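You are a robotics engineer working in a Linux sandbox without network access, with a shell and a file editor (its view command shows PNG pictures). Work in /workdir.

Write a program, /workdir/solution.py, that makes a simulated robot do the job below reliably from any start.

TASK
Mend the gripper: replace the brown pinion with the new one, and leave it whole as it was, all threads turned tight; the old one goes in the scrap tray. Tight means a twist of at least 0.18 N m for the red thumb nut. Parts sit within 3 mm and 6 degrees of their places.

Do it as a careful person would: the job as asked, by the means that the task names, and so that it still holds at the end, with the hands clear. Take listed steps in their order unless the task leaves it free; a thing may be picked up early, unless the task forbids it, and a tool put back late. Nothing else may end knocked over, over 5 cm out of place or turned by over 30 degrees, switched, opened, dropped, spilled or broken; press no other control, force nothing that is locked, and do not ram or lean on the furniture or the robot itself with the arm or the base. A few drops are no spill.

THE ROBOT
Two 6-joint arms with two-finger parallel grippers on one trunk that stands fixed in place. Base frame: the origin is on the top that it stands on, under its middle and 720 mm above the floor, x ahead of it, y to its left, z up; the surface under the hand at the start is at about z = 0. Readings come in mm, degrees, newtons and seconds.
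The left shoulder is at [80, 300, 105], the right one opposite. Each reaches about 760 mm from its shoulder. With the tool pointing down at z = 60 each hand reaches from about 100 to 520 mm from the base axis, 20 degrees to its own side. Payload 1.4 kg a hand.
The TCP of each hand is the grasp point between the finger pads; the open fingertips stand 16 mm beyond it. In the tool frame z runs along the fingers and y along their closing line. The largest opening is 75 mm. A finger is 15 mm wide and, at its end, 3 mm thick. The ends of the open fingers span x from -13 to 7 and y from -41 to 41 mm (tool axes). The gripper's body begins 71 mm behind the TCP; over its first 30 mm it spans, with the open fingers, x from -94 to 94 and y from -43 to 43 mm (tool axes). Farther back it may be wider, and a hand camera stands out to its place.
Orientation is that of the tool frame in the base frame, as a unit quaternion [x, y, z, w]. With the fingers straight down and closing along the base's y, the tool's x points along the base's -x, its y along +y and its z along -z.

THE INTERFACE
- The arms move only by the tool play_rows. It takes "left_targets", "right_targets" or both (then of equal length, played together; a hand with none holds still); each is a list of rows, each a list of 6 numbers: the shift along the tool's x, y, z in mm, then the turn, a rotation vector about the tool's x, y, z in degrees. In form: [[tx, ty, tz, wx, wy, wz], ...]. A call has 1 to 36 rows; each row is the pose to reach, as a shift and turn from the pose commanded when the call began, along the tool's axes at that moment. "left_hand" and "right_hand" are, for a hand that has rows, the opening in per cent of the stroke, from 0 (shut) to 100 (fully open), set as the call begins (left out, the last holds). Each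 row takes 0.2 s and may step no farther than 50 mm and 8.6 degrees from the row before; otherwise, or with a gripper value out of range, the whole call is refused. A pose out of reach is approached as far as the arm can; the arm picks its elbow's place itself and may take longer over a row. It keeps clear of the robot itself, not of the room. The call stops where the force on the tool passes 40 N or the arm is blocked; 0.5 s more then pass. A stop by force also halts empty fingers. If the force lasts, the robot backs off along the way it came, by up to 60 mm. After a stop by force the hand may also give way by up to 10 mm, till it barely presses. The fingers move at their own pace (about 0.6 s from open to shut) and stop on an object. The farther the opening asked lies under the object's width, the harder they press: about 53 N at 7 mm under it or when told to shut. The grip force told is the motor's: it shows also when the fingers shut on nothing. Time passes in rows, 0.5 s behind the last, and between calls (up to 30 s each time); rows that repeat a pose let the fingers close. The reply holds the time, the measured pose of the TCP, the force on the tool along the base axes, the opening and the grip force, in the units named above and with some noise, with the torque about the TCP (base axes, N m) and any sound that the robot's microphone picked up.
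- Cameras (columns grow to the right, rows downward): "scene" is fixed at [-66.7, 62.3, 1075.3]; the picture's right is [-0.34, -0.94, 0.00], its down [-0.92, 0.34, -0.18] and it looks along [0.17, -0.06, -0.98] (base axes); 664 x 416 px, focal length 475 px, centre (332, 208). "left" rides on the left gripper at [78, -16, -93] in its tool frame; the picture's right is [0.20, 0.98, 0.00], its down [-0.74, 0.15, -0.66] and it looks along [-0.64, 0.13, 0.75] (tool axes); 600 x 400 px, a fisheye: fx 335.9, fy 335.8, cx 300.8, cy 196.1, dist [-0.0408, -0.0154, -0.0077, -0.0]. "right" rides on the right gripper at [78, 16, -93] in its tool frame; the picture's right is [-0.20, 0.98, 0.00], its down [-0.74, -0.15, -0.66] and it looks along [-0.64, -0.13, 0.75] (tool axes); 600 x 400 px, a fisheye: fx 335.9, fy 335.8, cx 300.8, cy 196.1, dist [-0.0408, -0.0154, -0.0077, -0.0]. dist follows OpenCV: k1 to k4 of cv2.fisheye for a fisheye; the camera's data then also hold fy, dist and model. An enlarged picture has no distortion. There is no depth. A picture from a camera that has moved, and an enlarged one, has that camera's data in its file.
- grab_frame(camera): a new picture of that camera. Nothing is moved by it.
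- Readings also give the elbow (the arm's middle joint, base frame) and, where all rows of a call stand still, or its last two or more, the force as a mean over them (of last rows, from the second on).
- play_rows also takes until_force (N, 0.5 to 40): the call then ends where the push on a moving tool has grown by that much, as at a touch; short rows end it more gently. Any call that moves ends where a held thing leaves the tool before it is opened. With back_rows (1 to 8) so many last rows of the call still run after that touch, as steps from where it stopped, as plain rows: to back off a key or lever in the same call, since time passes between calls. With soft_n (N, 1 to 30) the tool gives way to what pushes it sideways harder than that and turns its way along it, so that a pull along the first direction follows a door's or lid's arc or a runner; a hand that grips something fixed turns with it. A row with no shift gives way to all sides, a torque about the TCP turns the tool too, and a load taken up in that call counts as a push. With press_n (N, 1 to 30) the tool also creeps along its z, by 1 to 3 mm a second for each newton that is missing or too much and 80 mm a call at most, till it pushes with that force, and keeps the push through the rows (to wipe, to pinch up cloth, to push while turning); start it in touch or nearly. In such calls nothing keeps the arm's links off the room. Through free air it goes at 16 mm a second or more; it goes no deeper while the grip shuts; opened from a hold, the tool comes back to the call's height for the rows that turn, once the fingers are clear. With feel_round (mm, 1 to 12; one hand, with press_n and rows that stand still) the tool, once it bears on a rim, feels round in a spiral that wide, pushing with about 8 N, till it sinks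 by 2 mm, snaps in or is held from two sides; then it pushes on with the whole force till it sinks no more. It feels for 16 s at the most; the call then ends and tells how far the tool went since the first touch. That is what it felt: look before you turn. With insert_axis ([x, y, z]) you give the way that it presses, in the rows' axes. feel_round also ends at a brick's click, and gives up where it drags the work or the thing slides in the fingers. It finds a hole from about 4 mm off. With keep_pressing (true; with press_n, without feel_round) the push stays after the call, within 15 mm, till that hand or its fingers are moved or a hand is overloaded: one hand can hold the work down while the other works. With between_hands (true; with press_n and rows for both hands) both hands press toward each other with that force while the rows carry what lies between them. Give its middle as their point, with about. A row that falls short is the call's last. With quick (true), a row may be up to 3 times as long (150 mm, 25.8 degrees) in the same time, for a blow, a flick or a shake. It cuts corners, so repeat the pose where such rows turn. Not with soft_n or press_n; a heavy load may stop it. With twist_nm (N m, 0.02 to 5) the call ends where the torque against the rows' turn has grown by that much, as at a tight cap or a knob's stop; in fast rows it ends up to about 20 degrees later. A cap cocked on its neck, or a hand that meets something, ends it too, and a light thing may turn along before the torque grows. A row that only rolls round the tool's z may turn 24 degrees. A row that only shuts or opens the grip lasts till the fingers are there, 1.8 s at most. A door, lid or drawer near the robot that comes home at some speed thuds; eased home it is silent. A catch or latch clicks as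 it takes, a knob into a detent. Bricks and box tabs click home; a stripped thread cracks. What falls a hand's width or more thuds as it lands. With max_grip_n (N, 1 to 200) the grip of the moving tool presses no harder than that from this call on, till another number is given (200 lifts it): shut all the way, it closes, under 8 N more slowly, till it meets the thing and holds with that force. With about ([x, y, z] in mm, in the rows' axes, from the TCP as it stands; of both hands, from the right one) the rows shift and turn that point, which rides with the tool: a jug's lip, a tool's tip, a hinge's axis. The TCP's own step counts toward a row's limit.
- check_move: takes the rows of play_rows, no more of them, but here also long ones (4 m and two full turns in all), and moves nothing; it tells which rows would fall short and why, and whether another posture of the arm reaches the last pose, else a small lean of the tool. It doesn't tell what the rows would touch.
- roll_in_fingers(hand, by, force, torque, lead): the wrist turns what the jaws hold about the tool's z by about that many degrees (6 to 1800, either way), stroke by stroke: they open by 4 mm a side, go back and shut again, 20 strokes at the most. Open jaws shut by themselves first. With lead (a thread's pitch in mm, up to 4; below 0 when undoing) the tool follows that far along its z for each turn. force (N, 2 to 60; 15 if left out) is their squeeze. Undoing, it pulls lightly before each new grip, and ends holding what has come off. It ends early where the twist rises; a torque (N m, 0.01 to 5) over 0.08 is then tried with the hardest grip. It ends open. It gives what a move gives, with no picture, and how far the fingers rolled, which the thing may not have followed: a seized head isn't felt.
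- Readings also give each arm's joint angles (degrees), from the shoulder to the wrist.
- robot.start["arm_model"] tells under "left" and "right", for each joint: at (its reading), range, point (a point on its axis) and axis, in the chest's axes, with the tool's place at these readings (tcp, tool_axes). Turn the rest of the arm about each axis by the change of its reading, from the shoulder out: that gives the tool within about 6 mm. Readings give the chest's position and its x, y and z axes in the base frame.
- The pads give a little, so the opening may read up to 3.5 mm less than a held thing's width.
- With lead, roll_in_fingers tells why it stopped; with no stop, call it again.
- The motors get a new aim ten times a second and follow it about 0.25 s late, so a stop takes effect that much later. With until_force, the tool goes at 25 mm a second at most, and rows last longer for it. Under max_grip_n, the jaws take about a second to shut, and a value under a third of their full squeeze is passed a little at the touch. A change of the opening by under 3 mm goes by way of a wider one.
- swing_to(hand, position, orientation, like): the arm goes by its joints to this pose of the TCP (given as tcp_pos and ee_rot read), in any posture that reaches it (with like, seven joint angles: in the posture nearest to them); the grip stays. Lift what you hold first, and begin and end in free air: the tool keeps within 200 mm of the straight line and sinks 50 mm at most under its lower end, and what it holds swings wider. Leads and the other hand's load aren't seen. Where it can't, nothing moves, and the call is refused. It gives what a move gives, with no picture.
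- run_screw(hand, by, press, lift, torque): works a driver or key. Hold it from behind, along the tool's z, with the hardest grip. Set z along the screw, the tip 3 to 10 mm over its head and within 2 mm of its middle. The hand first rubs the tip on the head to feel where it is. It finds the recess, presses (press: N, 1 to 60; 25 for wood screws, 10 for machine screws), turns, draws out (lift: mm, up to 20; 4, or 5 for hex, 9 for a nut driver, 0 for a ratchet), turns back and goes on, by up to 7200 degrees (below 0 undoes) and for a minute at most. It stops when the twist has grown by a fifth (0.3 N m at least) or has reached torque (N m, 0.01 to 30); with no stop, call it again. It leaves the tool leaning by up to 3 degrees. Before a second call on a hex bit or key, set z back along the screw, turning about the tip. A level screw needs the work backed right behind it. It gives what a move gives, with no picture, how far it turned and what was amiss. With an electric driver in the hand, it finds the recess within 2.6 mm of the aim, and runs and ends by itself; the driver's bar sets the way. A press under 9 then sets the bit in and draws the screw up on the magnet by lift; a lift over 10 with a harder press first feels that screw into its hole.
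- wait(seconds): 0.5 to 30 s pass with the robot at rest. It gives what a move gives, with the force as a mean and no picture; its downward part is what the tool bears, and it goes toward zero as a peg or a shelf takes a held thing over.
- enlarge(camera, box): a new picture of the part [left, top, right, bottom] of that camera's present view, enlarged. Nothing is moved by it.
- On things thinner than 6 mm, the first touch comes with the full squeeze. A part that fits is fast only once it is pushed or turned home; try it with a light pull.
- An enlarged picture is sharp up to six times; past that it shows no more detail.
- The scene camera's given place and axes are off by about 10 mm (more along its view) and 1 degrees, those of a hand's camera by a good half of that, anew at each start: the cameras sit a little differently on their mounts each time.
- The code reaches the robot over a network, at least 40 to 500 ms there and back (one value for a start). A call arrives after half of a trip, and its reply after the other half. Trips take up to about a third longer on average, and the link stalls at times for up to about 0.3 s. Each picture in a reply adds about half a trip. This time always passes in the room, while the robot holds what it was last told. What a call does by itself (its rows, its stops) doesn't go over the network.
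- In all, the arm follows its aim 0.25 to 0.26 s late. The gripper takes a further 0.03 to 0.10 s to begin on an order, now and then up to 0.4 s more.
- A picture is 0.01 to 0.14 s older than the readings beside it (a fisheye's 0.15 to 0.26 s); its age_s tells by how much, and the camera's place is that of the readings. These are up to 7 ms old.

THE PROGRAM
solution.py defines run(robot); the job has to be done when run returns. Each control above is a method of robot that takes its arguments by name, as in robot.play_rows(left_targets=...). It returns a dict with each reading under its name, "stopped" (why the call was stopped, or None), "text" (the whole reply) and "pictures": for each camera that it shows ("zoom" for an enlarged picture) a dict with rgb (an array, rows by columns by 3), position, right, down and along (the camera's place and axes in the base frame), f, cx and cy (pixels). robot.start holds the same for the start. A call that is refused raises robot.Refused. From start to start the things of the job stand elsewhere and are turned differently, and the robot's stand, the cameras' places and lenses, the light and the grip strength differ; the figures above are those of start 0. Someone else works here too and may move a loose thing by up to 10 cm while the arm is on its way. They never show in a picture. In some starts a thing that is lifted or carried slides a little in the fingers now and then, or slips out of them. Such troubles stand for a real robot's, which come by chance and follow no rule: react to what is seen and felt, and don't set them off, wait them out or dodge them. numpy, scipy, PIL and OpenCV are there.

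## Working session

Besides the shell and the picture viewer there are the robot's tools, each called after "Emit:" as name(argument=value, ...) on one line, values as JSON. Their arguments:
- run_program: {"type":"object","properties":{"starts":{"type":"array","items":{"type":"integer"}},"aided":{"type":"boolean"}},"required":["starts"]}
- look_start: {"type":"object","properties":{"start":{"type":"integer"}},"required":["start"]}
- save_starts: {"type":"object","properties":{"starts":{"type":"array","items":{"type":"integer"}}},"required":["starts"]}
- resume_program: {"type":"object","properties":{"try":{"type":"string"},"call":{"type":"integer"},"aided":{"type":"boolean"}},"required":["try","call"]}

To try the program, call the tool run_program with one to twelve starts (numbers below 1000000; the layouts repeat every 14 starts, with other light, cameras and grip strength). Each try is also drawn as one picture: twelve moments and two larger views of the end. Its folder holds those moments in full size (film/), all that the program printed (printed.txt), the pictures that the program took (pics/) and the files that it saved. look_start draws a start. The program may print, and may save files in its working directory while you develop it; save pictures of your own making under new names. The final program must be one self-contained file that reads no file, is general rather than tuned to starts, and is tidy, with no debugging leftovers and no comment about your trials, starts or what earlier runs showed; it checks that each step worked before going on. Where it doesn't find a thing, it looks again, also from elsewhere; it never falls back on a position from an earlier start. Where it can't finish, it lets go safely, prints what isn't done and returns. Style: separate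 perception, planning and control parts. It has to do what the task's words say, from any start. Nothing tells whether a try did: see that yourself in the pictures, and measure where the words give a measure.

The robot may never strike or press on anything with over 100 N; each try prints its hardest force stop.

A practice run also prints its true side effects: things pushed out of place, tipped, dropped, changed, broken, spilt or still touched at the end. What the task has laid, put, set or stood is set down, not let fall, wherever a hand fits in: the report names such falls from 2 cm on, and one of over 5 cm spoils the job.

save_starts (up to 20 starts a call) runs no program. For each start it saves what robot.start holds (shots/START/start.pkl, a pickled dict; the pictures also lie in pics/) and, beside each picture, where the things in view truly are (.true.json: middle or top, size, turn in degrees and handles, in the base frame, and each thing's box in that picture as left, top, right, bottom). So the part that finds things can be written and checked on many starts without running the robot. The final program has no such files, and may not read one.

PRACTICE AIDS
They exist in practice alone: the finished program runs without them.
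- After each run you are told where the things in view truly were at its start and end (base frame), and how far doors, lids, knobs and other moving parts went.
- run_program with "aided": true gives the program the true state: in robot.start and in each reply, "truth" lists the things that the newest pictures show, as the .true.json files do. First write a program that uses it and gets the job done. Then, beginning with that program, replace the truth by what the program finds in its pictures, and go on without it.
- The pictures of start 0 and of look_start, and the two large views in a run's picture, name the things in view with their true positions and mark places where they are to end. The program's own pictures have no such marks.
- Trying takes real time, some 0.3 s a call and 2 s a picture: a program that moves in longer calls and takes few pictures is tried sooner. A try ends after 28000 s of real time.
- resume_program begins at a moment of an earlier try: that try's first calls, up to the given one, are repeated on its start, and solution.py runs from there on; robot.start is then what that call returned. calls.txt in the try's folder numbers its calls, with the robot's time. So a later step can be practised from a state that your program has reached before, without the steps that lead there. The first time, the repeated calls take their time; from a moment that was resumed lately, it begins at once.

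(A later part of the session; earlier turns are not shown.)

View /workdir/runs/022_start4/film.png

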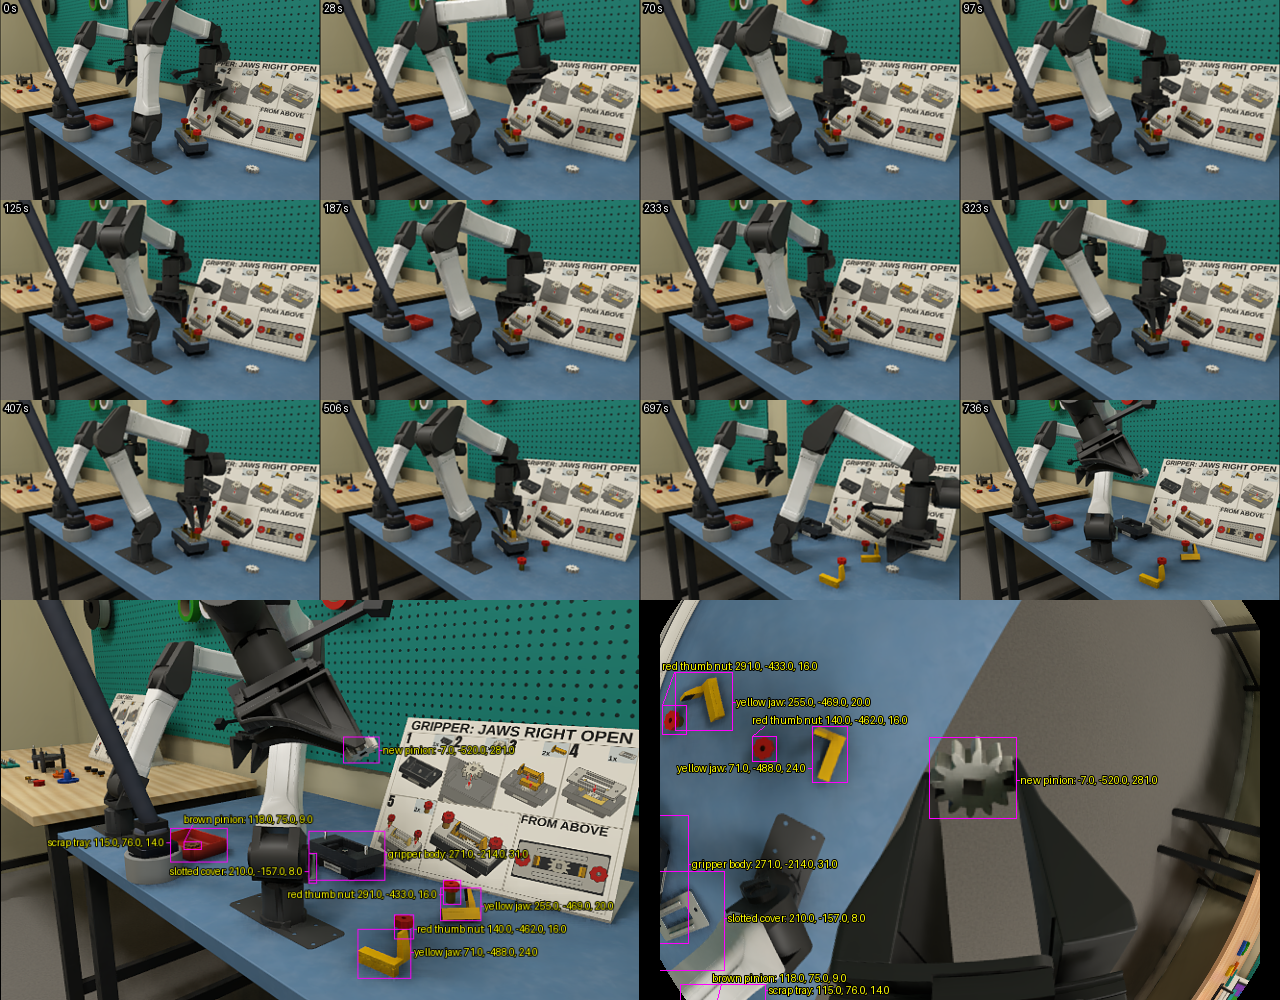

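```bash
cd /workdir && ls -la . src runs | head -100 && wc -l src/*.py
```

```text
.:
total 164
drwxr-xr-x  8 agent agent 4096 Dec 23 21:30 .
drwxr-xr-x 22 root  root  4096 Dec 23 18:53 ..
drwxr-xr-x  2 agent agent 4096 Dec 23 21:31 __pycache__
-rw-r--r--  1 agent agent 2808 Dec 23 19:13 dev.py
-rw-r--r--  1 agent agent 5037 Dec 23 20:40 exp.py
-rw-r--r--  1 agent agent 3499 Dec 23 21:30 harness.py
-rw-r--r--  1 agent agent  273 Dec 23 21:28 mkdev.py
-rw-r--r--  1 agent agent  532 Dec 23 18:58 mont.py
drwxr-xr-x  2 agent agent 4096 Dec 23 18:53 pics
drwxr-xr-x 28 agent agent 4096 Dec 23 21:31 runs
drwxr-xr-x 16 agent agent 4096 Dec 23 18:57 shots
-rw-r--r--  1 agent agent 1035 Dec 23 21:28 show.py
-rw-r--r--  1 agent agent  119 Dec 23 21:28 solution.py
drwxr-xr-x  3 agent agent 4096 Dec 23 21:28 src
drwxr-xr-x  3 agent agent 4096 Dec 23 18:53 start0
-rw-r--r--  1 agent agent 1529 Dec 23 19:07 t1.py
-rw-r--r--  1 agent agent 1013 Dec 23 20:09 t10.py
-rw-r--r--  1 agent agent  855 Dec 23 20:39 t11.py
-rw-r--r--  1 agent agent  260 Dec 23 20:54 t12.py
-rw-r--r--  1 agent agent 2409 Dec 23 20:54 t13.py
-rw-r--r--  1 agent agent 1519 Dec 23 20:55 t14.py
-rw-r--r--  1 agent agent 3672 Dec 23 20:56 t15.py
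-rw-r--r--  1 agent agent 1114 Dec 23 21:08 t16.py
-rw-r--r--  1 agent agent  242 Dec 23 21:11 t17.py
-rw-r--r--  1 agent agent  676 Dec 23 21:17 t18.py
-rw-r--r--  1 agent agent  369 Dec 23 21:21 t19.py
-rw-r--r--  1 agent agent 1488 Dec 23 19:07 t2.py
-rw-r--r--  1 agent agent 1949 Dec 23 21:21 t20.py
-rw-r--r--  1 agent agent 1378 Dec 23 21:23 t21.py
-rw-r--r--  1 agent agent 1386 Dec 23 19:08 t3.py
-rw-r--r--  1 agent agent 2168 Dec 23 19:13 t4.py
-rw-r--r--  1 agent agent  976 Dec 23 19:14 t5.py
-rw-r--r--  1 agent agent 1946 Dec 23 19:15 t6.py
-rw-r--r--  1 agent agent  468 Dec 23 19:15 t7.py
-rw-r--r--  1 agent agent 1925 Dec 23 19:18 t8.py
-rw-r--r--  1 agent agent  820 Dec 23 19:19 t9.py
-rw-r--r--  1 agent agent 4710 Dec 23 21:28 tools.py

runs:
total 112
drwxr-xr-x 28 agent agent 4096 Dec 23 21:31 .
drwxr-xr-x  8 agent agent 4096 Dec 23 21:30 ..
drwxr-xr-x  4 agent agent 4096 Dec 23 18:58 002_start4
drwxr-xr-x  4 agent agent 4096 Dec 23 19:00 003_start4
drwxr-xr-x  4 agent agent 4096 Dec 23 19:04 004_start4
drwxr-xr-x  4 agent agent 4096 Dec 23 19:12 005_start1
drwxr-xr-x  4 agent agent 4096 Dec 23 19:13 005_start4
drwxr-xr-x  4 agent agent 4096 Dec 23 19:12 005_start9
drwxr-xr-x  4 agent agent 4096 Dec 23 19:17 006_start1
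drwxr-xr-x  4 agent agent 4096 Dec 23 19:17 006_start4
drwxr-xr-x  4 agent agent 4096 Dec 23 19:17 006_start9
drwxr-xr-x  4 agent agent 4096 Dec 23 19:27 007_start4
drwxr-xr-x  4 agent agent 4096 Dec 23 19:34 008_start4
drwxr-xr-x  4 agent agent 4096 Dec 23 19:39 009_start4
drwxr-xr-x  4 agent agent 4096 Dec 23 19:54 010_start4
drwxr-xr-x  4 agent agent 4096 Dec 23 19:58 011_start4
drwxr-xr-x  4 agent agent 4096 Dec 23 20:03 012_start4
drwxr-xr-x  4 agent agent 4096 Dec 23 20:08 013_start4
drwxr-xr-x  4 agent agent 4096 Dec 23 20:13 014_start4
drwxr-xr-x  4 agent agent 4096 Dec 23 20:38 015_start4
drwxr-xr-x  4 agent agent 4096 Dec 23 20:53 016_start4
drwxr-xr-x  4 agent agent 4096 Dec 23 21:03 017_start4
drwxr-xr-x  4 agent agent 4096 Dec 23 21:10 018_start12
drwxr-xr-x  4 agent agent 4096 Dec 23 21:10 018_start2
drwxr-xr-x  4 agent agent 4096 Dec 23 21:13 019_start1
drwxr-xr-x  4 agent agent 4096 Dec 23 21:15 020_start1
drwxr-xr-x  4 agent agent 4096 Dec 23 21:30 021_start4
drwxr-xr-x  4 agent agent 4096 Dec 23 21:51 022_start4

src:
total 124
drwxr-xr-x 3 agent agent  4096 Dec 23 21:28 .
drwxr-xr-x 8 agent agent  4096 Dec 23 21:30 ..
drwxr-xr-x 2 agent agent  4096 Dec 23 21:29 __pycache__
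-rw-r--r-- 1 agent agent  8121 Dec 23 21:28 a_geometry.py
-rw-r--r-- 1 agent agent  6613 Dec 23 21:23 b_parts.py
-rw-r--r-- 1 agent agent  9963 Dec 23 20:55 c_view.py
-rw-r--r-- 1 agent agent  7632 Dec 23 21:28 d_kinematics.py
-rw-r--r-- 1 agent agent 10949 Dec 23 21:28 e_finding.py
-rw-r--r-- 1 agent agent 10561 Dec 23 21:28 f_arm.py
-rw-r--r-- 1 agent agent  8881 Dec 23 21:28 g_planning.py
-rw-r--r-- 1 agent agent  6341 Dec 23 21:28 h_looking.py
-rw-r--r-- 1 agent agent 11501 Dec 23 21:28 i_handling.py
-rw-r--r-- 1 agent agent  8661 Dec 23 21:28 j_screwing.py
-rw-r--r-- 1 agent agent  5843 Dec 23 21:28 k_job.py
  212 src/a_geometry.py
  149 src/b_parts.py
  182 src/c_view.py
  156 src/d_kinematics.py
  213 src/e_finding.py
  212 src/f_arm.py
  163 src/g_planning.py
  120 src/h_looking.py
  249 src/i_handling.py
  187 src/j_screwing.py
  140 src/k_job.py
 1983 total
```

```bash
cd /workdir && cat src/a_geometry.py src/b_parts.py
```

```text
"""Mend the rack-and-pinion gripper: swap its brown pinion for the new one.

Lengths are in mm and angles in degrees; poses are 4x4 matrices.
"""
import re

import cv2
import numpy as np
from scipy.spatial import ConvexHull
from scipy.spatial.transform import Rotation


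# =============================================================================
# Geometry
# =============================================================================

def pose(position=(0, 0, 0), turn=(0, 0, 0)):
    """Pose from a position and a rotation vector."""
    matrix = np.eye(4)
    matrix[:3, :3] = Rotation.from_rotvec(np.array(turn, float), degrees=True).as_matrix()
    matrix[:3, 3] = position
    return matrix


def flat(x=0.0, y=0.0, z=0.0, yaw=0.0):
    """Level pose."""
    return pose((x, y, z), (0, 0, yaw))


def inverse(matrix):
    result = np.eye(4)
    result[:3, :3] = matrix[:3, :3].T
    result[:3, 3] = -matrix[:3, :3].T @ matrix[:3, 3]
    return result


def apply(matrix, points):
    return np.asarray(points, float) @ matrix[:3, :3].T + matrix[:3, 3]


def six(matrix):
    """Position and rotation vector of a pose, as six numbers."""
    return np.r_[matrix[:3, 3], Rotation.from_matrix(matrix[:3, :3]).as_rotvec(degrees=True)]


def unsix(numbers):
    return pose(numbers[:3], numbers[3:])


def yaw_of(matrix):
    return float(np.degrees(np.arctan2(matrix[1, 0], matrix[0, 0])))


def levelled(matrix):
    """The same place and turn, standing on the bench."""
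    return flat(matrix[0, 3], matrix[1, 3], 0, yaw_of(matrix))


def distance(first, second):
    return float(np.linalg.norm(first[:2, 3] - second[:2, 3]))


def tilt_of(matrix):
    return float(np.degrees(np.arccos(np.clip(matrix[2, 2], -1, 1))))


def wrap(angle, period=360.0):
    return (angle + period / 2) % period - period / 2


def unit(vectors):
    return vectors / np.maximum(np.linalg.norm(vectors, axis=-1, keepdims=True), 1e-9)


DOWN = np.diag([-1.0, 1.0, -1.0, 1.0])


def hand_at(x, y, z, yaw, lean=0.0):
    """The tool pointing down. Its camera looks toward yaw, and lean swings the fingers that way."""
    return flat(x, y, z, yaw) @ pose(turn=(0, -lean, 0)) @ DOWN


def heading_of(tool):
    return yaw_of(tool @ DOWN)


def rectangle(x0, x1, y0, y1):
    return np.array([[x0, y0], [x1, y0], [x1, y1], [x0, y1]], float)


def circle(radius, x=0.0, y=0.0, count=24):
    angles = np.arange(count) * 2 * np.pi / count
    return np.c_[x + radius * np.cos(angles), y + radius * np.sin(angles)]


def rounded(half_x, half_y, radius):
    points = []
    for quarter, (sx, sy) in enumerate(((1, 1), (-1, 1), (-1, -1), (1, -1))):
        angles = np.radians(quarter * 90 + np.linspace(0, 90, 6))
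        points.append(np.c_[sx * (half_x - radius) + radius * np.cos(angles),
                            sy * (half_y - radius) + radius * np.sin(angles)])
    return np.vstack(points)


def at_height(outline, z):
    return np.c_[outline, np.full(len(outline), float(z))]


class Shape:
    """The edges of a part, to be found in pictures, and convex solids that hide what is behind."""

    def __init__(self):
        self.edges = np.zeros((0, 4, 3))    # both ends, then the normals of the two faces
        self.sharp = np.zeros(0, bool)      # an edge that isn't sharp shows only as a silhouette
        self.solids = []
        self.corners = np.zeros((0, 3))

    def add_edges(self, start, end, first, second, sharp=True):
        edges = np.stack(np.broadcast_arrays(start, end, first, second), axis=1)
        self.edges = np.concatenate([self.edges, edges])
        self.sharp = np.r_[self.sharp, np.broadcast_to(sharp, len(edges))]

    def add_solid(self, points):
        self.solids.append(np.unique(ConvexHull(points).equations.round(6), axis=0))
        self.corners = np.vstack([self.corners, points])

    def add_loft(self, lower, upper, rims="lu", sides=True, solid=True):
        """The body between two rings, which run anticlockwise as seen from beyond the upper one."""
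        lower, upper = np.asarray(lower, float), np.asarray(upper, float)
        next_lower, next_upper = np.roll(lower, -1, 0), np.roll(upper, -1, 0)
        walls = unit(np.cross(next_upper - lower, upper - next_lower))
        axis = unit(np.cross(upper - upper.mean(0), next_upper - upper.mean(0)).sum(0))
        axis = axis * np.sign(axis @ (upper.mean(0) - lower.mean(0)))
        if "l" in rims:
            self.add_edges(lower, next_lower, walls, -axis)
        if "u" in rims:
            self.add_edges(upper, next_upper, walls, axis)
        if sides:
            before = np.roll(walls, 1, 0)
            self.add_edges(lower, upper, walls, before, (walls * before).sum(1) < 0.6)
        if solid:
            self.add_solid(np.vstack([lower, upper]))

    def add_prism(self, outline, z0, z1, **options):
        self.add_loft(at_height(outline, z0), at_height(outline, z1), **options)

    def add_box(self, x0, x1, y0, y1, z0, z1, **options):
        self.add_prism(rectangle(min(x0, x1), max(x0, x1), min(y0, y1), max(y0, y1)), z0, z1, **options)

    def add_block(self, x0, x1, y0, y1, z0, z1):
        """A box that hides things and has no edges of its own."""
        self.add_box(x0, x1, y0, y1, z0, z1, rims="", sides=False)

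    def add_rim(self, outline, z):
        """The rim of a hole in a face that looks up."""
        ring = at_height(outline, z)
        up = np.array([0.0, 0.0, 1.0])
        self.add_edges(ring, np.roll(ring, -1, 0), up, up)

    def placed(self, matrix):
        turn = matrix[:3, :3]
        result = Shape()
        result.edges = self.edges @ turn.T
        result.edges[:, :2] += matrix[:3, 3]
        result.sharp = self.sharp
        back = inverse(matrix)
        result.solids = [planes @ back for planes in self.solids]
        result.corners = apply(matrix, self.corners)
        return result

    def __add__(self, other):
        result = Shape()
        result.edges = np.concatenate([self.edges, other.edges])
        result.sharp = np.r_[self.sharp, other.sharp]
        result.solids = self.solids + other.solids
        result.corners = np.vstack([self.corners, other.corners])
        return result

    def outline(self, spacing=15.0):
        """Points all along the edges."""
        counts = np.ceil(np.linalg.norm(self.edges[:, 1] - self.edges[:, 0], axis=1) / spacing).astype(int)
        shares = np.concatenate([np.arange(count) / count for count in counts])
        return self.points(np.repeat(np.arange(len(counts)), counts), shares)[0]

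    def samples(self, eye, spacing):
        """Edge numbers and places along them, for the edges that may show from the eye."""
        start, end, first, second = self.edges.transpose(1, 0, 2)
        sight = unit(eye - (start + end) / 2)
        facing_a, facing_b = (first * sight).sum(1) > 0, (second * sight).sum(1) > 0
        shown = np.flatnonzero(np.where(self.sharp, facing_a | facing_b, facing_a != facing_b))
        lengths = np.linalg.norm(np.cross(end - start, sight), axis=1)[shown] / spacing
        marks = np.r_[0, np.cumsum(lengths)]
        spots = np.arange(0.5, marks[-1])
        index = np.searchsorted(marks, spots) - 1
        return shown[index], (spots - marks[index]) / lengths[index]

    def points(self, index, share):
        start, end = self.edges[index, 0], self.edges[index, 1]
        return start + (end - start) * share[:, None], unit(end - start)

    def hides(self, eye, points, grow=-0.15):
        """Which points lie behind or inside the solids, as seen from the eye."""
        if not self.solids or not len(points):
            return np.zeros(len(points), bool)
        planes = np.vstack(self.solids)
        first = np.cumsum([0] + [len(solid) for solid in self.solids[:-1]])
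        slope = (points - eye) @ planes[:, :3].T
        slope[np.abs(slope) < 1e-9] = 1e-9
        crossing = (grow - planes[:, :3] @ eye - planes[:, 3]) / slope
        enter = np.maximum.reduceat(np.where(slope < 0, crossing, 0.0), first, axis=1)
        leave = np.minimum.reduceat(np.where(slope > 0, crossing, 1.0), first, axis=1)
        return (enter < leave).any(1)
from a_geometry import *  # DEV


# =============================================================================
# The parts. The gripper's frame has its origin on the bench under the pinion, x toward a stud.
# =============================================================================

FLOOR = 28.0
SHAFT_TOP = 37.7
RIM = 44.7
STUD_X = 58.0
STUD_TOP = 60.9
PINION_HEIGHT = 9.6
JAW_HEIGHT = 47.5
COVER_FOOT = 45.0
COVER_TOP = 53.0
NUT_HEIGHT = 32.0
FINGERTIP = 14.4
TRAY_FLOOR = 4.0


def finger_shape(opening):
    """The robot's two fingers, in the tool frame."""
    shape = Shape()
    sections = (((-5.95, 0.13, 14.4), (5.6, 0.13, 14.4), (5.6, 2.9, 14.4), (-5.95, 2.2, 14.4)),
                ((-22.5, 0.36, -5), (5.7, 1.49, -12.6), (5.7, 7.66, -12.6), (-22.5, 4, -5)),
                ((-50.8, 2.39, -36), (5.9, 2.96, -42), (5.9, 19.8, -42), (-50.8, 8, -36)))
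    for side in (1, -1):
        rings = [((np.array(ring) + (0, opening / 2, 0)) * (1, side, 1))[::side] for ring in sections]
        shape.add_loft(rings[1], rings[0], rims="u")
        shape.add_loft(rings[2], rings[1], rims="")
    shape.sharp[:] = False
    return shape


def hand_shape(opening):
    """The fingers with the carriage behind them."""
    shape = finger_shape(opening)
    shape.add_block(-60, 6, -62, 62, -100, -50)
    return shape


def hand_points(opening):
    """Points on the underside of the hand and its camera, in the tool frame."""
    rail = [(x, y, -71) for x in (-94, -60, -25, 10) for y in (-85, -50, -17, 17, 50, 85)]
    camera = [(x, y, -75) for x in (60, 95) for y in (-30, 0, 30)]
    return np.vstack([finger_shape(opening).corners, rail, camera])


def nut_shape():
    shape = Shape()
    angles = np.arange(48) * 2 * np.pi / 48
    radius = 12.15 + 0.74 * np.cos(8 * angles)
    shape.add_prism(np.c_[radius * np.cos(angles), radius * np.sin(angles)], 21.7, NUT_HEIGHT, solid=False)
    shape.add_prism(circle(11.9, count=12), 21.7, NUT_HEIGHT, rims="", sides=False)
    shape.add_rim(circle(3.24), NUT_HEIGHT)
    shape.add_prism(circle(7.27), 0, 21.7, rims="l")
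    return shape


def cover_shape():
    shape = Shape()
    shape.add_prism(rounded(69.04, 29.09, 5.35), 1.1, 8, solid=False)
    shape.add_rim(rectangle(-41.15, 41.15, -10.23, 10.23), 8)
    for side in (1, -1):
        shape.add_block(-66, 66, side * 10.23, side * 29.09, 1.1, 8)
        shape.add_block(side * 41.15, side * 69.04, -26, 26, 1.1, 8)
        shape.add_box(-37.7, 37.7, side * 18, side * 21.93, 8, 16.7, rims="u")
        shape.add_rim(circle(3.5, side * STUD_X, count=16), 8)
    return shape


def body_shape():
    shape = Shape()
    shape.add_box(-70, 70, -32, 32, 22.9, RIM, solid=False)
    shape.add_block(-70, 70, -31.5, 31.5, 23.4, FLOOR)
    shape.add_prism(rounded(48, 27.4, 4), 2, 22.9, rims="l")
    shape.add_rim(rectangle(-41.95, 41.95, -29.7, 29.7), RIM)
    shape.add_rim(rectangle(-40.3, 40.3, -28.3, 28.3), 42.7)
    for side in (1, -1):
        end_wall = ((40.3, FLOOR), (40.3, 42.7), (41.95, RIM), (70, RIM), (70, FLOOR))
        side_wall = ((28.3, FLOOR), (28.3, 42.7), (29.7, RIM), (32, RIM), (32, FLOOR))
        shape.add_solid(np.array([(side * x, y, z) for x, z in end_wall for y in (-32, 32)]))
        shape.add_solid(np.array([(x, side * y, z) for y, z in side_wall for x in (-45, 45)]))
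        shape.add_box(side * 33.3, side * 40.2, -12.1, 12.1, FLOOR, 35.8, rims="u")
        shape.add_prism(circle(3.1, side * STUD_X, count=16), RIM, STUD_TOP - 1, rims="")
        shape.add_prism(circle(2.0, side * STUD_X, count=16), STUD_TOP - 1, STUD_TOP, rims="u", sides=False)
    foot, shoulder, tip = (at_height(rectangle(-half, half, -half, half), z)
                           for half, z in ((4, FLOOR), (4, 35.4), (3.1, SHAFT_TOP)))
    shape.add_loft(foot, shoulder, rims="l")
    shape.add_loft(shoulder, tip)
    return shape


def pinion_shape():
    shape = Shape()
    tooth = np.array([(11.8, -1.89), (15, -1.71), (17.43, -0.65), (17.43, 0.65), (15, 1.71), (11.8, 1.89)])
    teeth = [apply(flat(yaw=30 * i), at_height(tooth, 0))[:, :2] for i in range(12)]
    for outline in teeth + [circle(11.8, count=12)]:
        shape.add_prism(outline, 0, PINION_HEIGHT, rims="", sides=False)
    shape.add_prism(np.vstack(teeth), 0, PINION_HEIGHT, solid=False)
    shape.add_rim(rectangle(-4.23, 4.23, -4.23, 4.23), PINION_HEIGHT)
    return shape


def jaw_shape():
    """A jaw, with the pinion's axis as its origin when it stands fully open."""
    shape = Shape()
    shape.add_box(-39.5, 15.6, 13.17, 28.2, 9.6, 16.0)
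    shape.add_box(-39.5, 15.6, 18, 28.2, 0, 9.6, rims="l")
    shape.add_block(-39.5, -30, 8, 14, 9.8, 16.0)
    foot, knee, top = (at_height(rectangle(x, -30, -6.06, 9.12), z)
                       for x, z in ((-39.5, 9.8), (-39.5, 25), (-34.95, JAW_HEIGHT)))
    shape.add_loft(foot, knee, rims="l")
    shape.add_loft(knee, top, rims="u")
    pad = np.array([(-30, y, z) for y, z in rectangle(-4.94, 8.14, 27.4, 47)])
    shape.add_edges(pad, np.roll(pad, -1, 0), (1.0, 0, 0), (1.0, 0, 0))
    return shape


def tray_shape():
    shape = Shape()
    shape.add_prism(rounded(65, 45, 11), 0, 28, solid=False)
    for side in (1, -1):
        shape.add_block(-55, 55, side * 42, side * 45, 0, 28)
        shape.add_block(side * 62, side * 65, -35, 35, 0, 28)
    return shape


class Kind:
    """A sort of thing. The face of that colour lies at that height and spans about that size."""

    def __init__(self, shape, period, colour=None, face=0.0, size=(0, 0), width=0.0, grips=(), catches=()):
        self.shape, self.period = shape, period
        self.colour, self.face, self.size = colour, face, size
        self.width = width          # between the fingers
        self.grips = grips          # tool poses in the thing's frame that serve in the gripper too
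        self.catches = catches      # heights over its seat at which it meets something on the way in


BODY = Kind(body_shape(), 180)
TRAY = Kind(tray_shape(), 180, "red", 22, (132, 92))
NUT = Kind(nut_shape(), 45, "red", 28, (27, 25), 24, [hand_at(0, 0, 39.4, yaw) for yaw in range(0, 360, 15)], (1.9,))
COVER = Kind(cover_shape(), 180, width=45, grips=[hand_at(0, 0, 24, yaw) for yaw in (0, 180)], catches=(30.5, 15.9))
JAW = Kind(jaw_shape(), 360, "yellow", 20, (60, 40), 14.5,
           [hand_at(-34, 1.5, 48.4, yaw) for yaw in (180, 0)], (16.7, 9.6))
NEW_PINION, OLD_PINION = (Kind(pinion_shape(), 90, colour, 8, (36, 34), 34,
                               [hand_at(0, 0, 16.8, yaw) for yaw in (75, 105, 255, 285)], (9.7,))
                          for colour in ("white", "brown"))
```

```bash
cd /workdir && cat src/c_view.py src/d_kinematics.py
```

```text
from b_parts import *  # DEV


# =============================================================================
# Perception: pictures and the fitting of shapes to them
# =============================================================================

class View:
    """One picture with its lens. Points are in the camera's own frame."""

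    def __init__(self, picture):
        self.rgb = np.ascontiguousarray(picture["rgb"], np.uint8)
        self.size = np.array(self.rgb.shape[1::-1])
        self.focal = np.array([picture["f"], picture.get("fy", picture["f"])], float)
        self.centre = np.array([picture["cx"], picture["cy"]], float) - 0.5
        self.dist = np.array(picture["dist"], float) if picture.get("model") == "fisheye" else None
        self.given = np.eye(4)
        axes = np.array([picture["right"], picture["down"], picture["along"]], float).T
        self.given[:3, :3] = Rotation.from_matrix(axes).as_matrix()
        self.given[:3, 3] = picture["position"]
        self._slopes, self._edge_maps = {}, {}

    def _bend(self, angle):
        return angle * (1 + sum(k * angle ** (2 * i + 2) for i, k in enumerate(self.dist)))

    def project(self, points):
        points = np.asarray(points, float)
        if self.dist is None:
            plane = points[..., :2] / np.maximum(points[..., 2:], 1e-3)
        else:
            radius = np.maximum(np.linalg.norm(points[..., :2], axis=-1, keepdims=True), 1e-9)
            plane = points[..., :2] / radius * self._bend(np.minimum(np.arctan2(radius, points[..., 2:]), 1.3))
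        return plane * self.focal + self.centre

    def rays(self, pixels):
        plane = (np.asarray(pixels, float) - self.centre) / self.focal
        if self.dist is None:
            return unit(np.concatenate([plane, np.ones_like(plane[..., :1])], -1))
        radius = np.maximum(np.linalg.norm(plane, axis=-1, keepdims=True), 1e-9)
        table = np.linspace(0, 1.3, 400)
        angle = np.interp(radius, self._bend(table), table)
        return np.concatenate([plane / radius * np.sin(angle), np.cos(angle)], -1)

    def contains(self, pixels, margin=0):
        return ((pixels >= margin) & (pixels <= self.size - 1 - margin)).all(-1)

    def slopes(self, blur):
        """Colour gradients along x and y, raised where the picture is dark."""
        if blur not in self._slopes:
            image = cv2.GaussianBlur(self.rgb.astype(np.float32), (0, 0), blur)
            gain = blur / np.sqrt(cv2.blur(image.mean(2), (25, 25)) + 8)[..., None]
            self._slopes[blur] = [cv2.Sobel(image, cv2.CV_32F, 1 - i, i) * gain for i in (0, 1)]
        return self._slopes[blur]

    def edge_maps(self, slack):
        """For eight directions, how clear an edge across that direction lies within slack pixels."""
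        if slack not in self._edge_maps:
            along_x, along_y = self.slopes(1.2)
            power = np.stack([((along_x * np.cos(angle) + along_y * np.sin(angle)) ** 2).sum(2)
                              for angle in np.arange(8, dtype=np.float32) * np.float32(np.pi / 8)], 2)
            most = power.max(2, keepdims=True)
            maps = most / (most + 3.0 ** 2) * (power / (most + 1e-6)) ** 3
            disc = cv2.getStructuringElement(cv2.MORPH_ELLIPSE, (2 * slack + 1, 2 * slack + 1))
            maps = cv2.GaussianBlur(cv2.dilate(maps, disc), (0, 0), 0.6 * slack + 0.3)
            self._edge_maps[slack] = maps - 0.6 * maps.mean(2, keepdims=True)
        return self._edge_maps[slack]

    def edge_strength(self, pixels, normals, blur):
        """Contrast across the normals, averaged over a short stretch of edge; pixels is N x M x 2."""
        along = normals[:, None, ::-1] * (1, -1)
        total = 0
        for shift in (-2.0, 0.0, 2.0):
            spots = (pixels + along * shift).astype(np.float32)
            for slope, part in zip(self.slopes(blur), normals.T):
                total = total + cv2.remap(slope, spots, None, cv2.INTER_LINEAR) * part[:, None, None]
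        return np.linalg.norm(total, axis=2) / 3


def visible_edges(view, shape, placed, screen=None, spacing=7.0):
    """Samples of the edges that the view shows of a shape; screen is what stands before it."""
    eye = inverse(placed)[:3, 3]
    scale = view.focal[0] / np.linalg.norm(shape.corners.mean(0) - eye)
    index, share = shape.samples(eye, spacing / scale)
    points, tangents = shape.points(index, share)
    seen = apply(placed, points)
    keep = view.contains(view.project(seen), 3) & (seen[:, 2] > 5) & ~shape.hides(eye, points)
    if screen is not None:
        keep &= ~screen.hides(np.zeros(3), seen, grow=0.6)
    return index[keep], share[keep], points[keep], tangents[keep]


def edge_normals(view, placed, points, tangents):
    pixels = view.project(apply(placed, points))
    along = unit(view.project(apply(placed, points + 0.1 * tangents)) - pixels)
    return pixels, along[:, ::-1] * (1, -1)


def edge_candidates(view, pixels, normals, reach, blur):
    """Offsets and strengths of the best three picture edges along each normal."""
    steps = np.arange(-np.ceil(reach) - 1, np.ceil(reach) + 2)
    strength = view.edge_strength(pixels[:, None] + normals[:, None] * steps[:, None], normals, blur)
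    left, middle, right = strength[:, :-2], strength[:, 1:-1], strength[:, 2:]
    peak = np.where((middle >= left) & (middle > right), middle, 0.0)
    offset = steps[1:-1] + 0.5 * (left - right) / np.minimum(left - 2 * middle + right, -1e-6) * (peak > 0)
    best = np.argsort(-peak, axis=1)[:, :3]
    return np.take_along_axis(offset, best, 1), np.take_along_axis(peak, best, 1)


def edge_pull(view, pixels, normals, reach, blur):
    """How far along its normal each sample's edge lies, and how much that counts."""
    offset, strength = edge_candidates(view, pixels, normals, reach, blur)
    trust = strength ** 2 / (strength ** 2 + 2.5 ** 2) * np.sqrt(strength / (strength[:, :1] + 1e-6))
    trust = trust * np.clip(1 - (offset / (reach + 0.5)) ** 2, 0, 1) ** 2
    best = np.argmax(trust, axis=1)[:, None]
    return np.take_along_axis(offset, best, 1)[:, 0], np.take_along_axis(trust, best, 1)[:, 0]


class Fit:
    """A shape's pose in the camera's frame, how well its edges were met and how sure the pose is."""

    def __init__(self, placed, score, count, information):
        self.placed, self.score, self.count, self.information = placed, score, count, information


def fit_shape(view, shape, placed, screen=None, spread=(20, 20, 20, 20, 20, 20), prior=None,
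              reaches=(10, 7, 5, 3.5, 2.5, 2, 2)):
    """Pull a shape onto the picture's edges. It may stray by about spread (own axes) from prior."""
    prior = placed if prior is None else prior
    stiffness = np.diag(1 / np.asarray(spread, float) ** 2)
    nudges = [unsix(row * 0.01) for row in np.eye(6)]
    score, count, information = 0.0, 0, np.zeros((6, 6))
    for reach in reaches:
        _, _, points, tangents = visible_edges(view, shape, placed, screen)
        count = len(points)
        if count < 8:
            return Fit(placed, 0.0, count, np.zeros((6, 6)))
        for _ in range(2):
            pixels, normals = edge_normals(view, placed, points, tangents)
            offset, trust = edge_pull(view, pixels, normals, reach, 2.0 if reach > 6 else 1.2)
            jacobian = np.stack([((view.project(apply(placed @ nudge, points)) - pixels) * normals).sum(1)
                                 for nudge in nudges], axis=1) / 0.01
            stray, step = six(inverse(prior) @ placed), np.zeros(6)
            for _ in range(4):
                weight = trust / (1 + ((offset - jacobian @ step) / (0.3 * reach)) ** 2) / (0.75 * reach) ** 2
                information = jacobian.T @ (jacobian * weight[:, None])
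                step = np.linalg.solve(information + stiffness, jacobian.T @ (weight * offset) - stiffness @ stray)
            placed = placed @ unsix(step)
        score = float(trust.mean())
    return Fit(placed, score, count, information)


def search_shape(view, shape, placed, screen, span, yaws, most=4):
    """The likeliest poses of a shape within span of placed, in its own xy plane, at the given turns."""
    pixel = np.linalg.norm(apply(placed, shape.corners.mean(0))) / view.focal[0]
    step = max(span / 11, 3 * pixel)
    marks = np.arange(-np.ceil(span / step), np.ceil(span / step) + 1) * step
    shifts = np.stack(np.meshgrid(marks, marks, [0.0]), -1).reshape(-1, 3)
    maps = view.edge_maps(int(np.clip(round(0.5 * step / pixel), 2, 9)))
    found = []
    for yaw in yaws:
        turned = placed @ flat(yaw=yaw)
        _, _, points, tangents = visible_edges(view, shape, turned, screen)
        if len(points) < 8:
            continue
        every = len(points) // 200 + 1
        points, tangents = points[::every], tangents[::every]
        normals = edge_normals(view, turned, points, tangents)[1]
        direction = np.round(np.arctan2(normals[:, 1], normals[:, 0]) * 8 / np.pi).astype(int) % 8
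        pixels = view.project(apply(turned, points) + (shifts @ placed[:3, :3].T)[:, None])
        columns, rows = np.clip(np.round(pixels).astype(int), 0, view.size - 1).transpose(2, 0, 1)
        scores = (maps[rows, columns, direction] * view.contains(pixels)).mean(1)
        grid = scores.reshape(len(marks), -1).astype(np.float32)
        peaks = np.flatnonzero(grid == cv2.dilate(grid, np.ones((3, 3), np.uint8)))
        found += [(scores[i], *shifts[i, :2], yaw) for i in peaks[np.argsort(-scores[peaks])[:most]]]
    return [placed @ flat(x, y, 0, yaw) for _, x, y, yaw in sorted(found, reverse=True)[:most]]


def locate_shape(view, shape, placed, screen=None, span=6.0, yaws=(0,), spread=(8, 8, 3, 2, 2, 8)):
    """Search for a shape round a pose, and fit it."""
    fits = [fit_shape(view, shape, guess, screen, spread)
            for guess in [placed] + search_shape(view, shape, placed, screen, span, yaws)]
    return max(fits, key=lambda fit: fit.score * min(fit.count / 30, 1))
from c_view import *  # DEV


# =============================================================================
# Perception: where the hand truly is
# =============================================================================

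CAMERA_MOUNT = {"left": unsix([77.44, -16.01, -93.68, -34.356, -27.953, 74.608]),
                "right": unsix([77.5, 16.08, -93.1, -29.414, -36.272, 96.869])}
FISHEYE_SIZE = np.array([600, 400])


class Chain:
    """The kinematics of one arm, in terms of its six joint readings."""

    def __init__(self, start, side):
        model = start["arm_model"][side]
        chest = np.eye(4)
        chest[:3, :3], chest[:3, 3] = np.array(start["chest axes"]).T, start["chest position"]
        self.used = [i for i, axis in enumerate(model["axis"]) if any(axis)]
        self.rest = np.array(model["at"])[self.used]
        self.limits = np.array(model["range"])[self.used]
        self.points = apply(chest, np.array(model["point"])[self.used])
        self.axes = unit(np.array(model["axis"])[self.used] @ chest[:3, :3].T)
        self.tool = chest @ pose(model["tcp"], Rotation.from_matrix(np.array(model["tool_axes"]).T).as_rotvec(True))
        self.foot = self.points[0, :2]

    def links(self, joints):
        """The tool's pose, and a point on each joint's axis with its direction."""
        turns = Rotation.from_rotvec(self.axes * (joints - self.rest)[:, None], degrees=True).as_matrix()
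        turn, shift = np.eye(3), np.zeros(3)
        points, axes = np.zeros((6, 3)), np.zeros((6, 3))
        for i in range(6):
            points[i], axes[i] = turn @ self.points[i] + shift, turn @ self.axes[i]
            turn = turn @ turns[i]
            shift = points[i] - turn @ self.points[i]
        carrier = np.eye(4)
        carrier[:3, :3], carrier[:3, 3] = turn, shift
        return carrier @ self.tool, points, axes

    def forward(self, joints):
        return self.links(joints)[0]

    def jacobian(self, joints, point=(0, 0, 0)):
        """Shift of a point of the tool, and the tool's turn, per degree of each joint (base axes)."""
        tool, points, axes = self.links(joints)
        return np.vstack([np.radians(np.cross(axes, apply(tool, point) - points)).T, axes.T])

    def bearing(self, position):
        x, y = np.asarray(position)[:2] - self.foot
        return float(np.degrees(np.arctan2(y, x)))

    def radius(self, position):
        return float(np.linalg.norm(np.asarray(position)[:2] - self.foot))

    def outward(self, position):
        return np.r_[unit(np.asarray(position)[:2] - self.foot), 0]

    def solve(self, target, joints=None, forward=None):
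        """Joint readings that put the tool at the target, or None; limits are not checked."""
        forward = forward or self.forward
        if joints is None:
            bearing = self.bearing(apply(target, (-44, 0, -150)))
            roll = wrap(heading_of(target) - bearing)
            joints = np.array([bearing * np.sign(self.axes[0, 2]), 10, 105, 65, 90, roll * np.sign(self.axes[5, 2])])
        for _ in range(25):
            error = difference(target, forward(joints))
            if np.abs(error).max() < 0.005:
                return joints
            jacobian = self.jacobian(joints)
            step = np.linalg.solve(jacobian.T @ jacobian + 1e-4 * np.eye(6), jacobian.T @ error)
            joints = joints + step * min(1.0, 20 / np.abs(step).max())
        return None

    def within_limits(self, joints, margin=2.0):
        return joints is not None and bool(((joints > self.limits[:, 0] + margin)
                                            & (joints < self.limits[:, 1] - margin)).all())


def difference(target, present, point=(0, 0, 0)):
    """Shift of a point, and turn, that lead from one pose to the other (base axes)."""
    turn = Rotation.from_matrix(target[:3, :3] @ present[:3, :3].T).as_rotvec(degrees=True)
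    return np.r_[apply(target, point) - apply(present, point), turn]


class Calibration:
    """A Kalman filter for the arm's errors, the camera's mount and the thing that it looks at.

    Its frame is the base frame, made level with the bench and with z = 0 on it.
    """

    STAND, OFFSET, SAG, PLAY, MOUNT, THING = (slice(0, 3), slice(3, 9), slice(9, 11), 11, slice(12, 18), slice(18, 21))
    UNEXPLAINED = np.array([0.15, 0.15, 0.15, 0.07, 0.07, 0.07])

    def __init__(self, chain, side):
        self.chain, self.side = chain, side
        self.state = np.zeros(21)
        self.state[self.PLAY] = 0.16
        self.covariance = np.diag(np.r_[3, 0.8, 0.8, 0.01, 1, 1.5, 2.5, 3, 2, 0.3, 0.3, 0.04,
                                        7, 7, 7, 0.7, 0.7, 0.7, 1, 1, 1] ** 2)
        self.drift = np.diag(np.r_[0.1, 0.02, 0.02, 0, [0.03] * 5, [0] * 12] ** 2)

    def tool(self, joints, play=0.0, state=None):
        """The tool's true pose; play (-1 to 1) is the way that the first joint last turned."""
        state = self.state if state is None else state
        upper_arm = np.sin(np.radians(joints[1]))
        forearm = np.cos(np.radians(joints[1] + joints[2] - 100)) - 1
        angles = joints + state[self.OFFSET]
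        angles[1:3] += state[self.SAG] * (upper_arm + 0.6 * forearm, forearm)
        angles[0] -= state[self.PLAY] * play
        height, roll, pitch = state[self.STAND]
        foot = np.r_[self.chain.foot, 0]
        return pose(foot + (0, 0, height), (roll, pitch, 0)) @ pose(-foot) @ self.chain.forward(angles)

    def mount(self, state=None):
        return unsix((self.state if state is None else state)[self.MOUNT]) @ CAMERA_MOUNT[self.side]

    def _learn(self, mismatch, information):
        """Move the state so that mismatch(state) vanishes, as far as the information warrants."""
        state = self.state
        for _ in range(2):
            value = mismatch(state)
            jacobian = np.stack([mismatch(state + row * 0.01) - value for row in np.eye(len(state))], 1) / 0.01
            gain = np.linalg.solve(np.eye(len(state)) + self.covariance @ jacobian.T @ information @ jacobian,
                                   self.covariance @ jacobian.T @ information)
            state = self.state - gain @ (value + jacobian @ (self.state - state))
        self.state = state
        self.covariance = (np.eye(len(state)) - gain @ jacobian) @ self.covariance

    def _softened(self, information, share=1.0):
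        return np.linalg.solve(np.eye(6) + information * (share * self.UNEXPLAINED) ** 2, information)

    def learn_fingers(self, fit):
        self._learn(lambda state: six(inverse(fit.placed) @ inverse(self.mount(state))),
                    self._softened(fit.information, 0.7))

    def learn_thing(self, joints, play, fit, share=1.0, again=False):
        """Take in the sight of a thing that stands level on the bench, and return its pose.

        With again, the thing is the one seen last and has not been touched since.
        """
        if not again:
            seen = self.tool(joints, play) @ self.mount() @ fit.placed
            self.state[self.THING] = seen[0, 3], seen[1, 3], yaw_of(seen)
            self.covariance[self.THING, :] = self.covariance[:, self.THING] = 0
            self.covariance[self.THING, self.THING] = np.eye(3) * 30 ** 2
            self.covariance += self.drift

        def mismatch(state):
            x, y, yaw = state[self.THING]
            camera = self.tool(joints, play, state) @ self.mount(state)
            return six(inverse(fit.placed) @ inverse(camera) @ flat(x, y, 0, yaw))

        self._learn(mismatch, self._softened(fit.information, share))
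        x, y, yaw = self.state[self.THING]
        return flat(x, y, 0, yaw)
```

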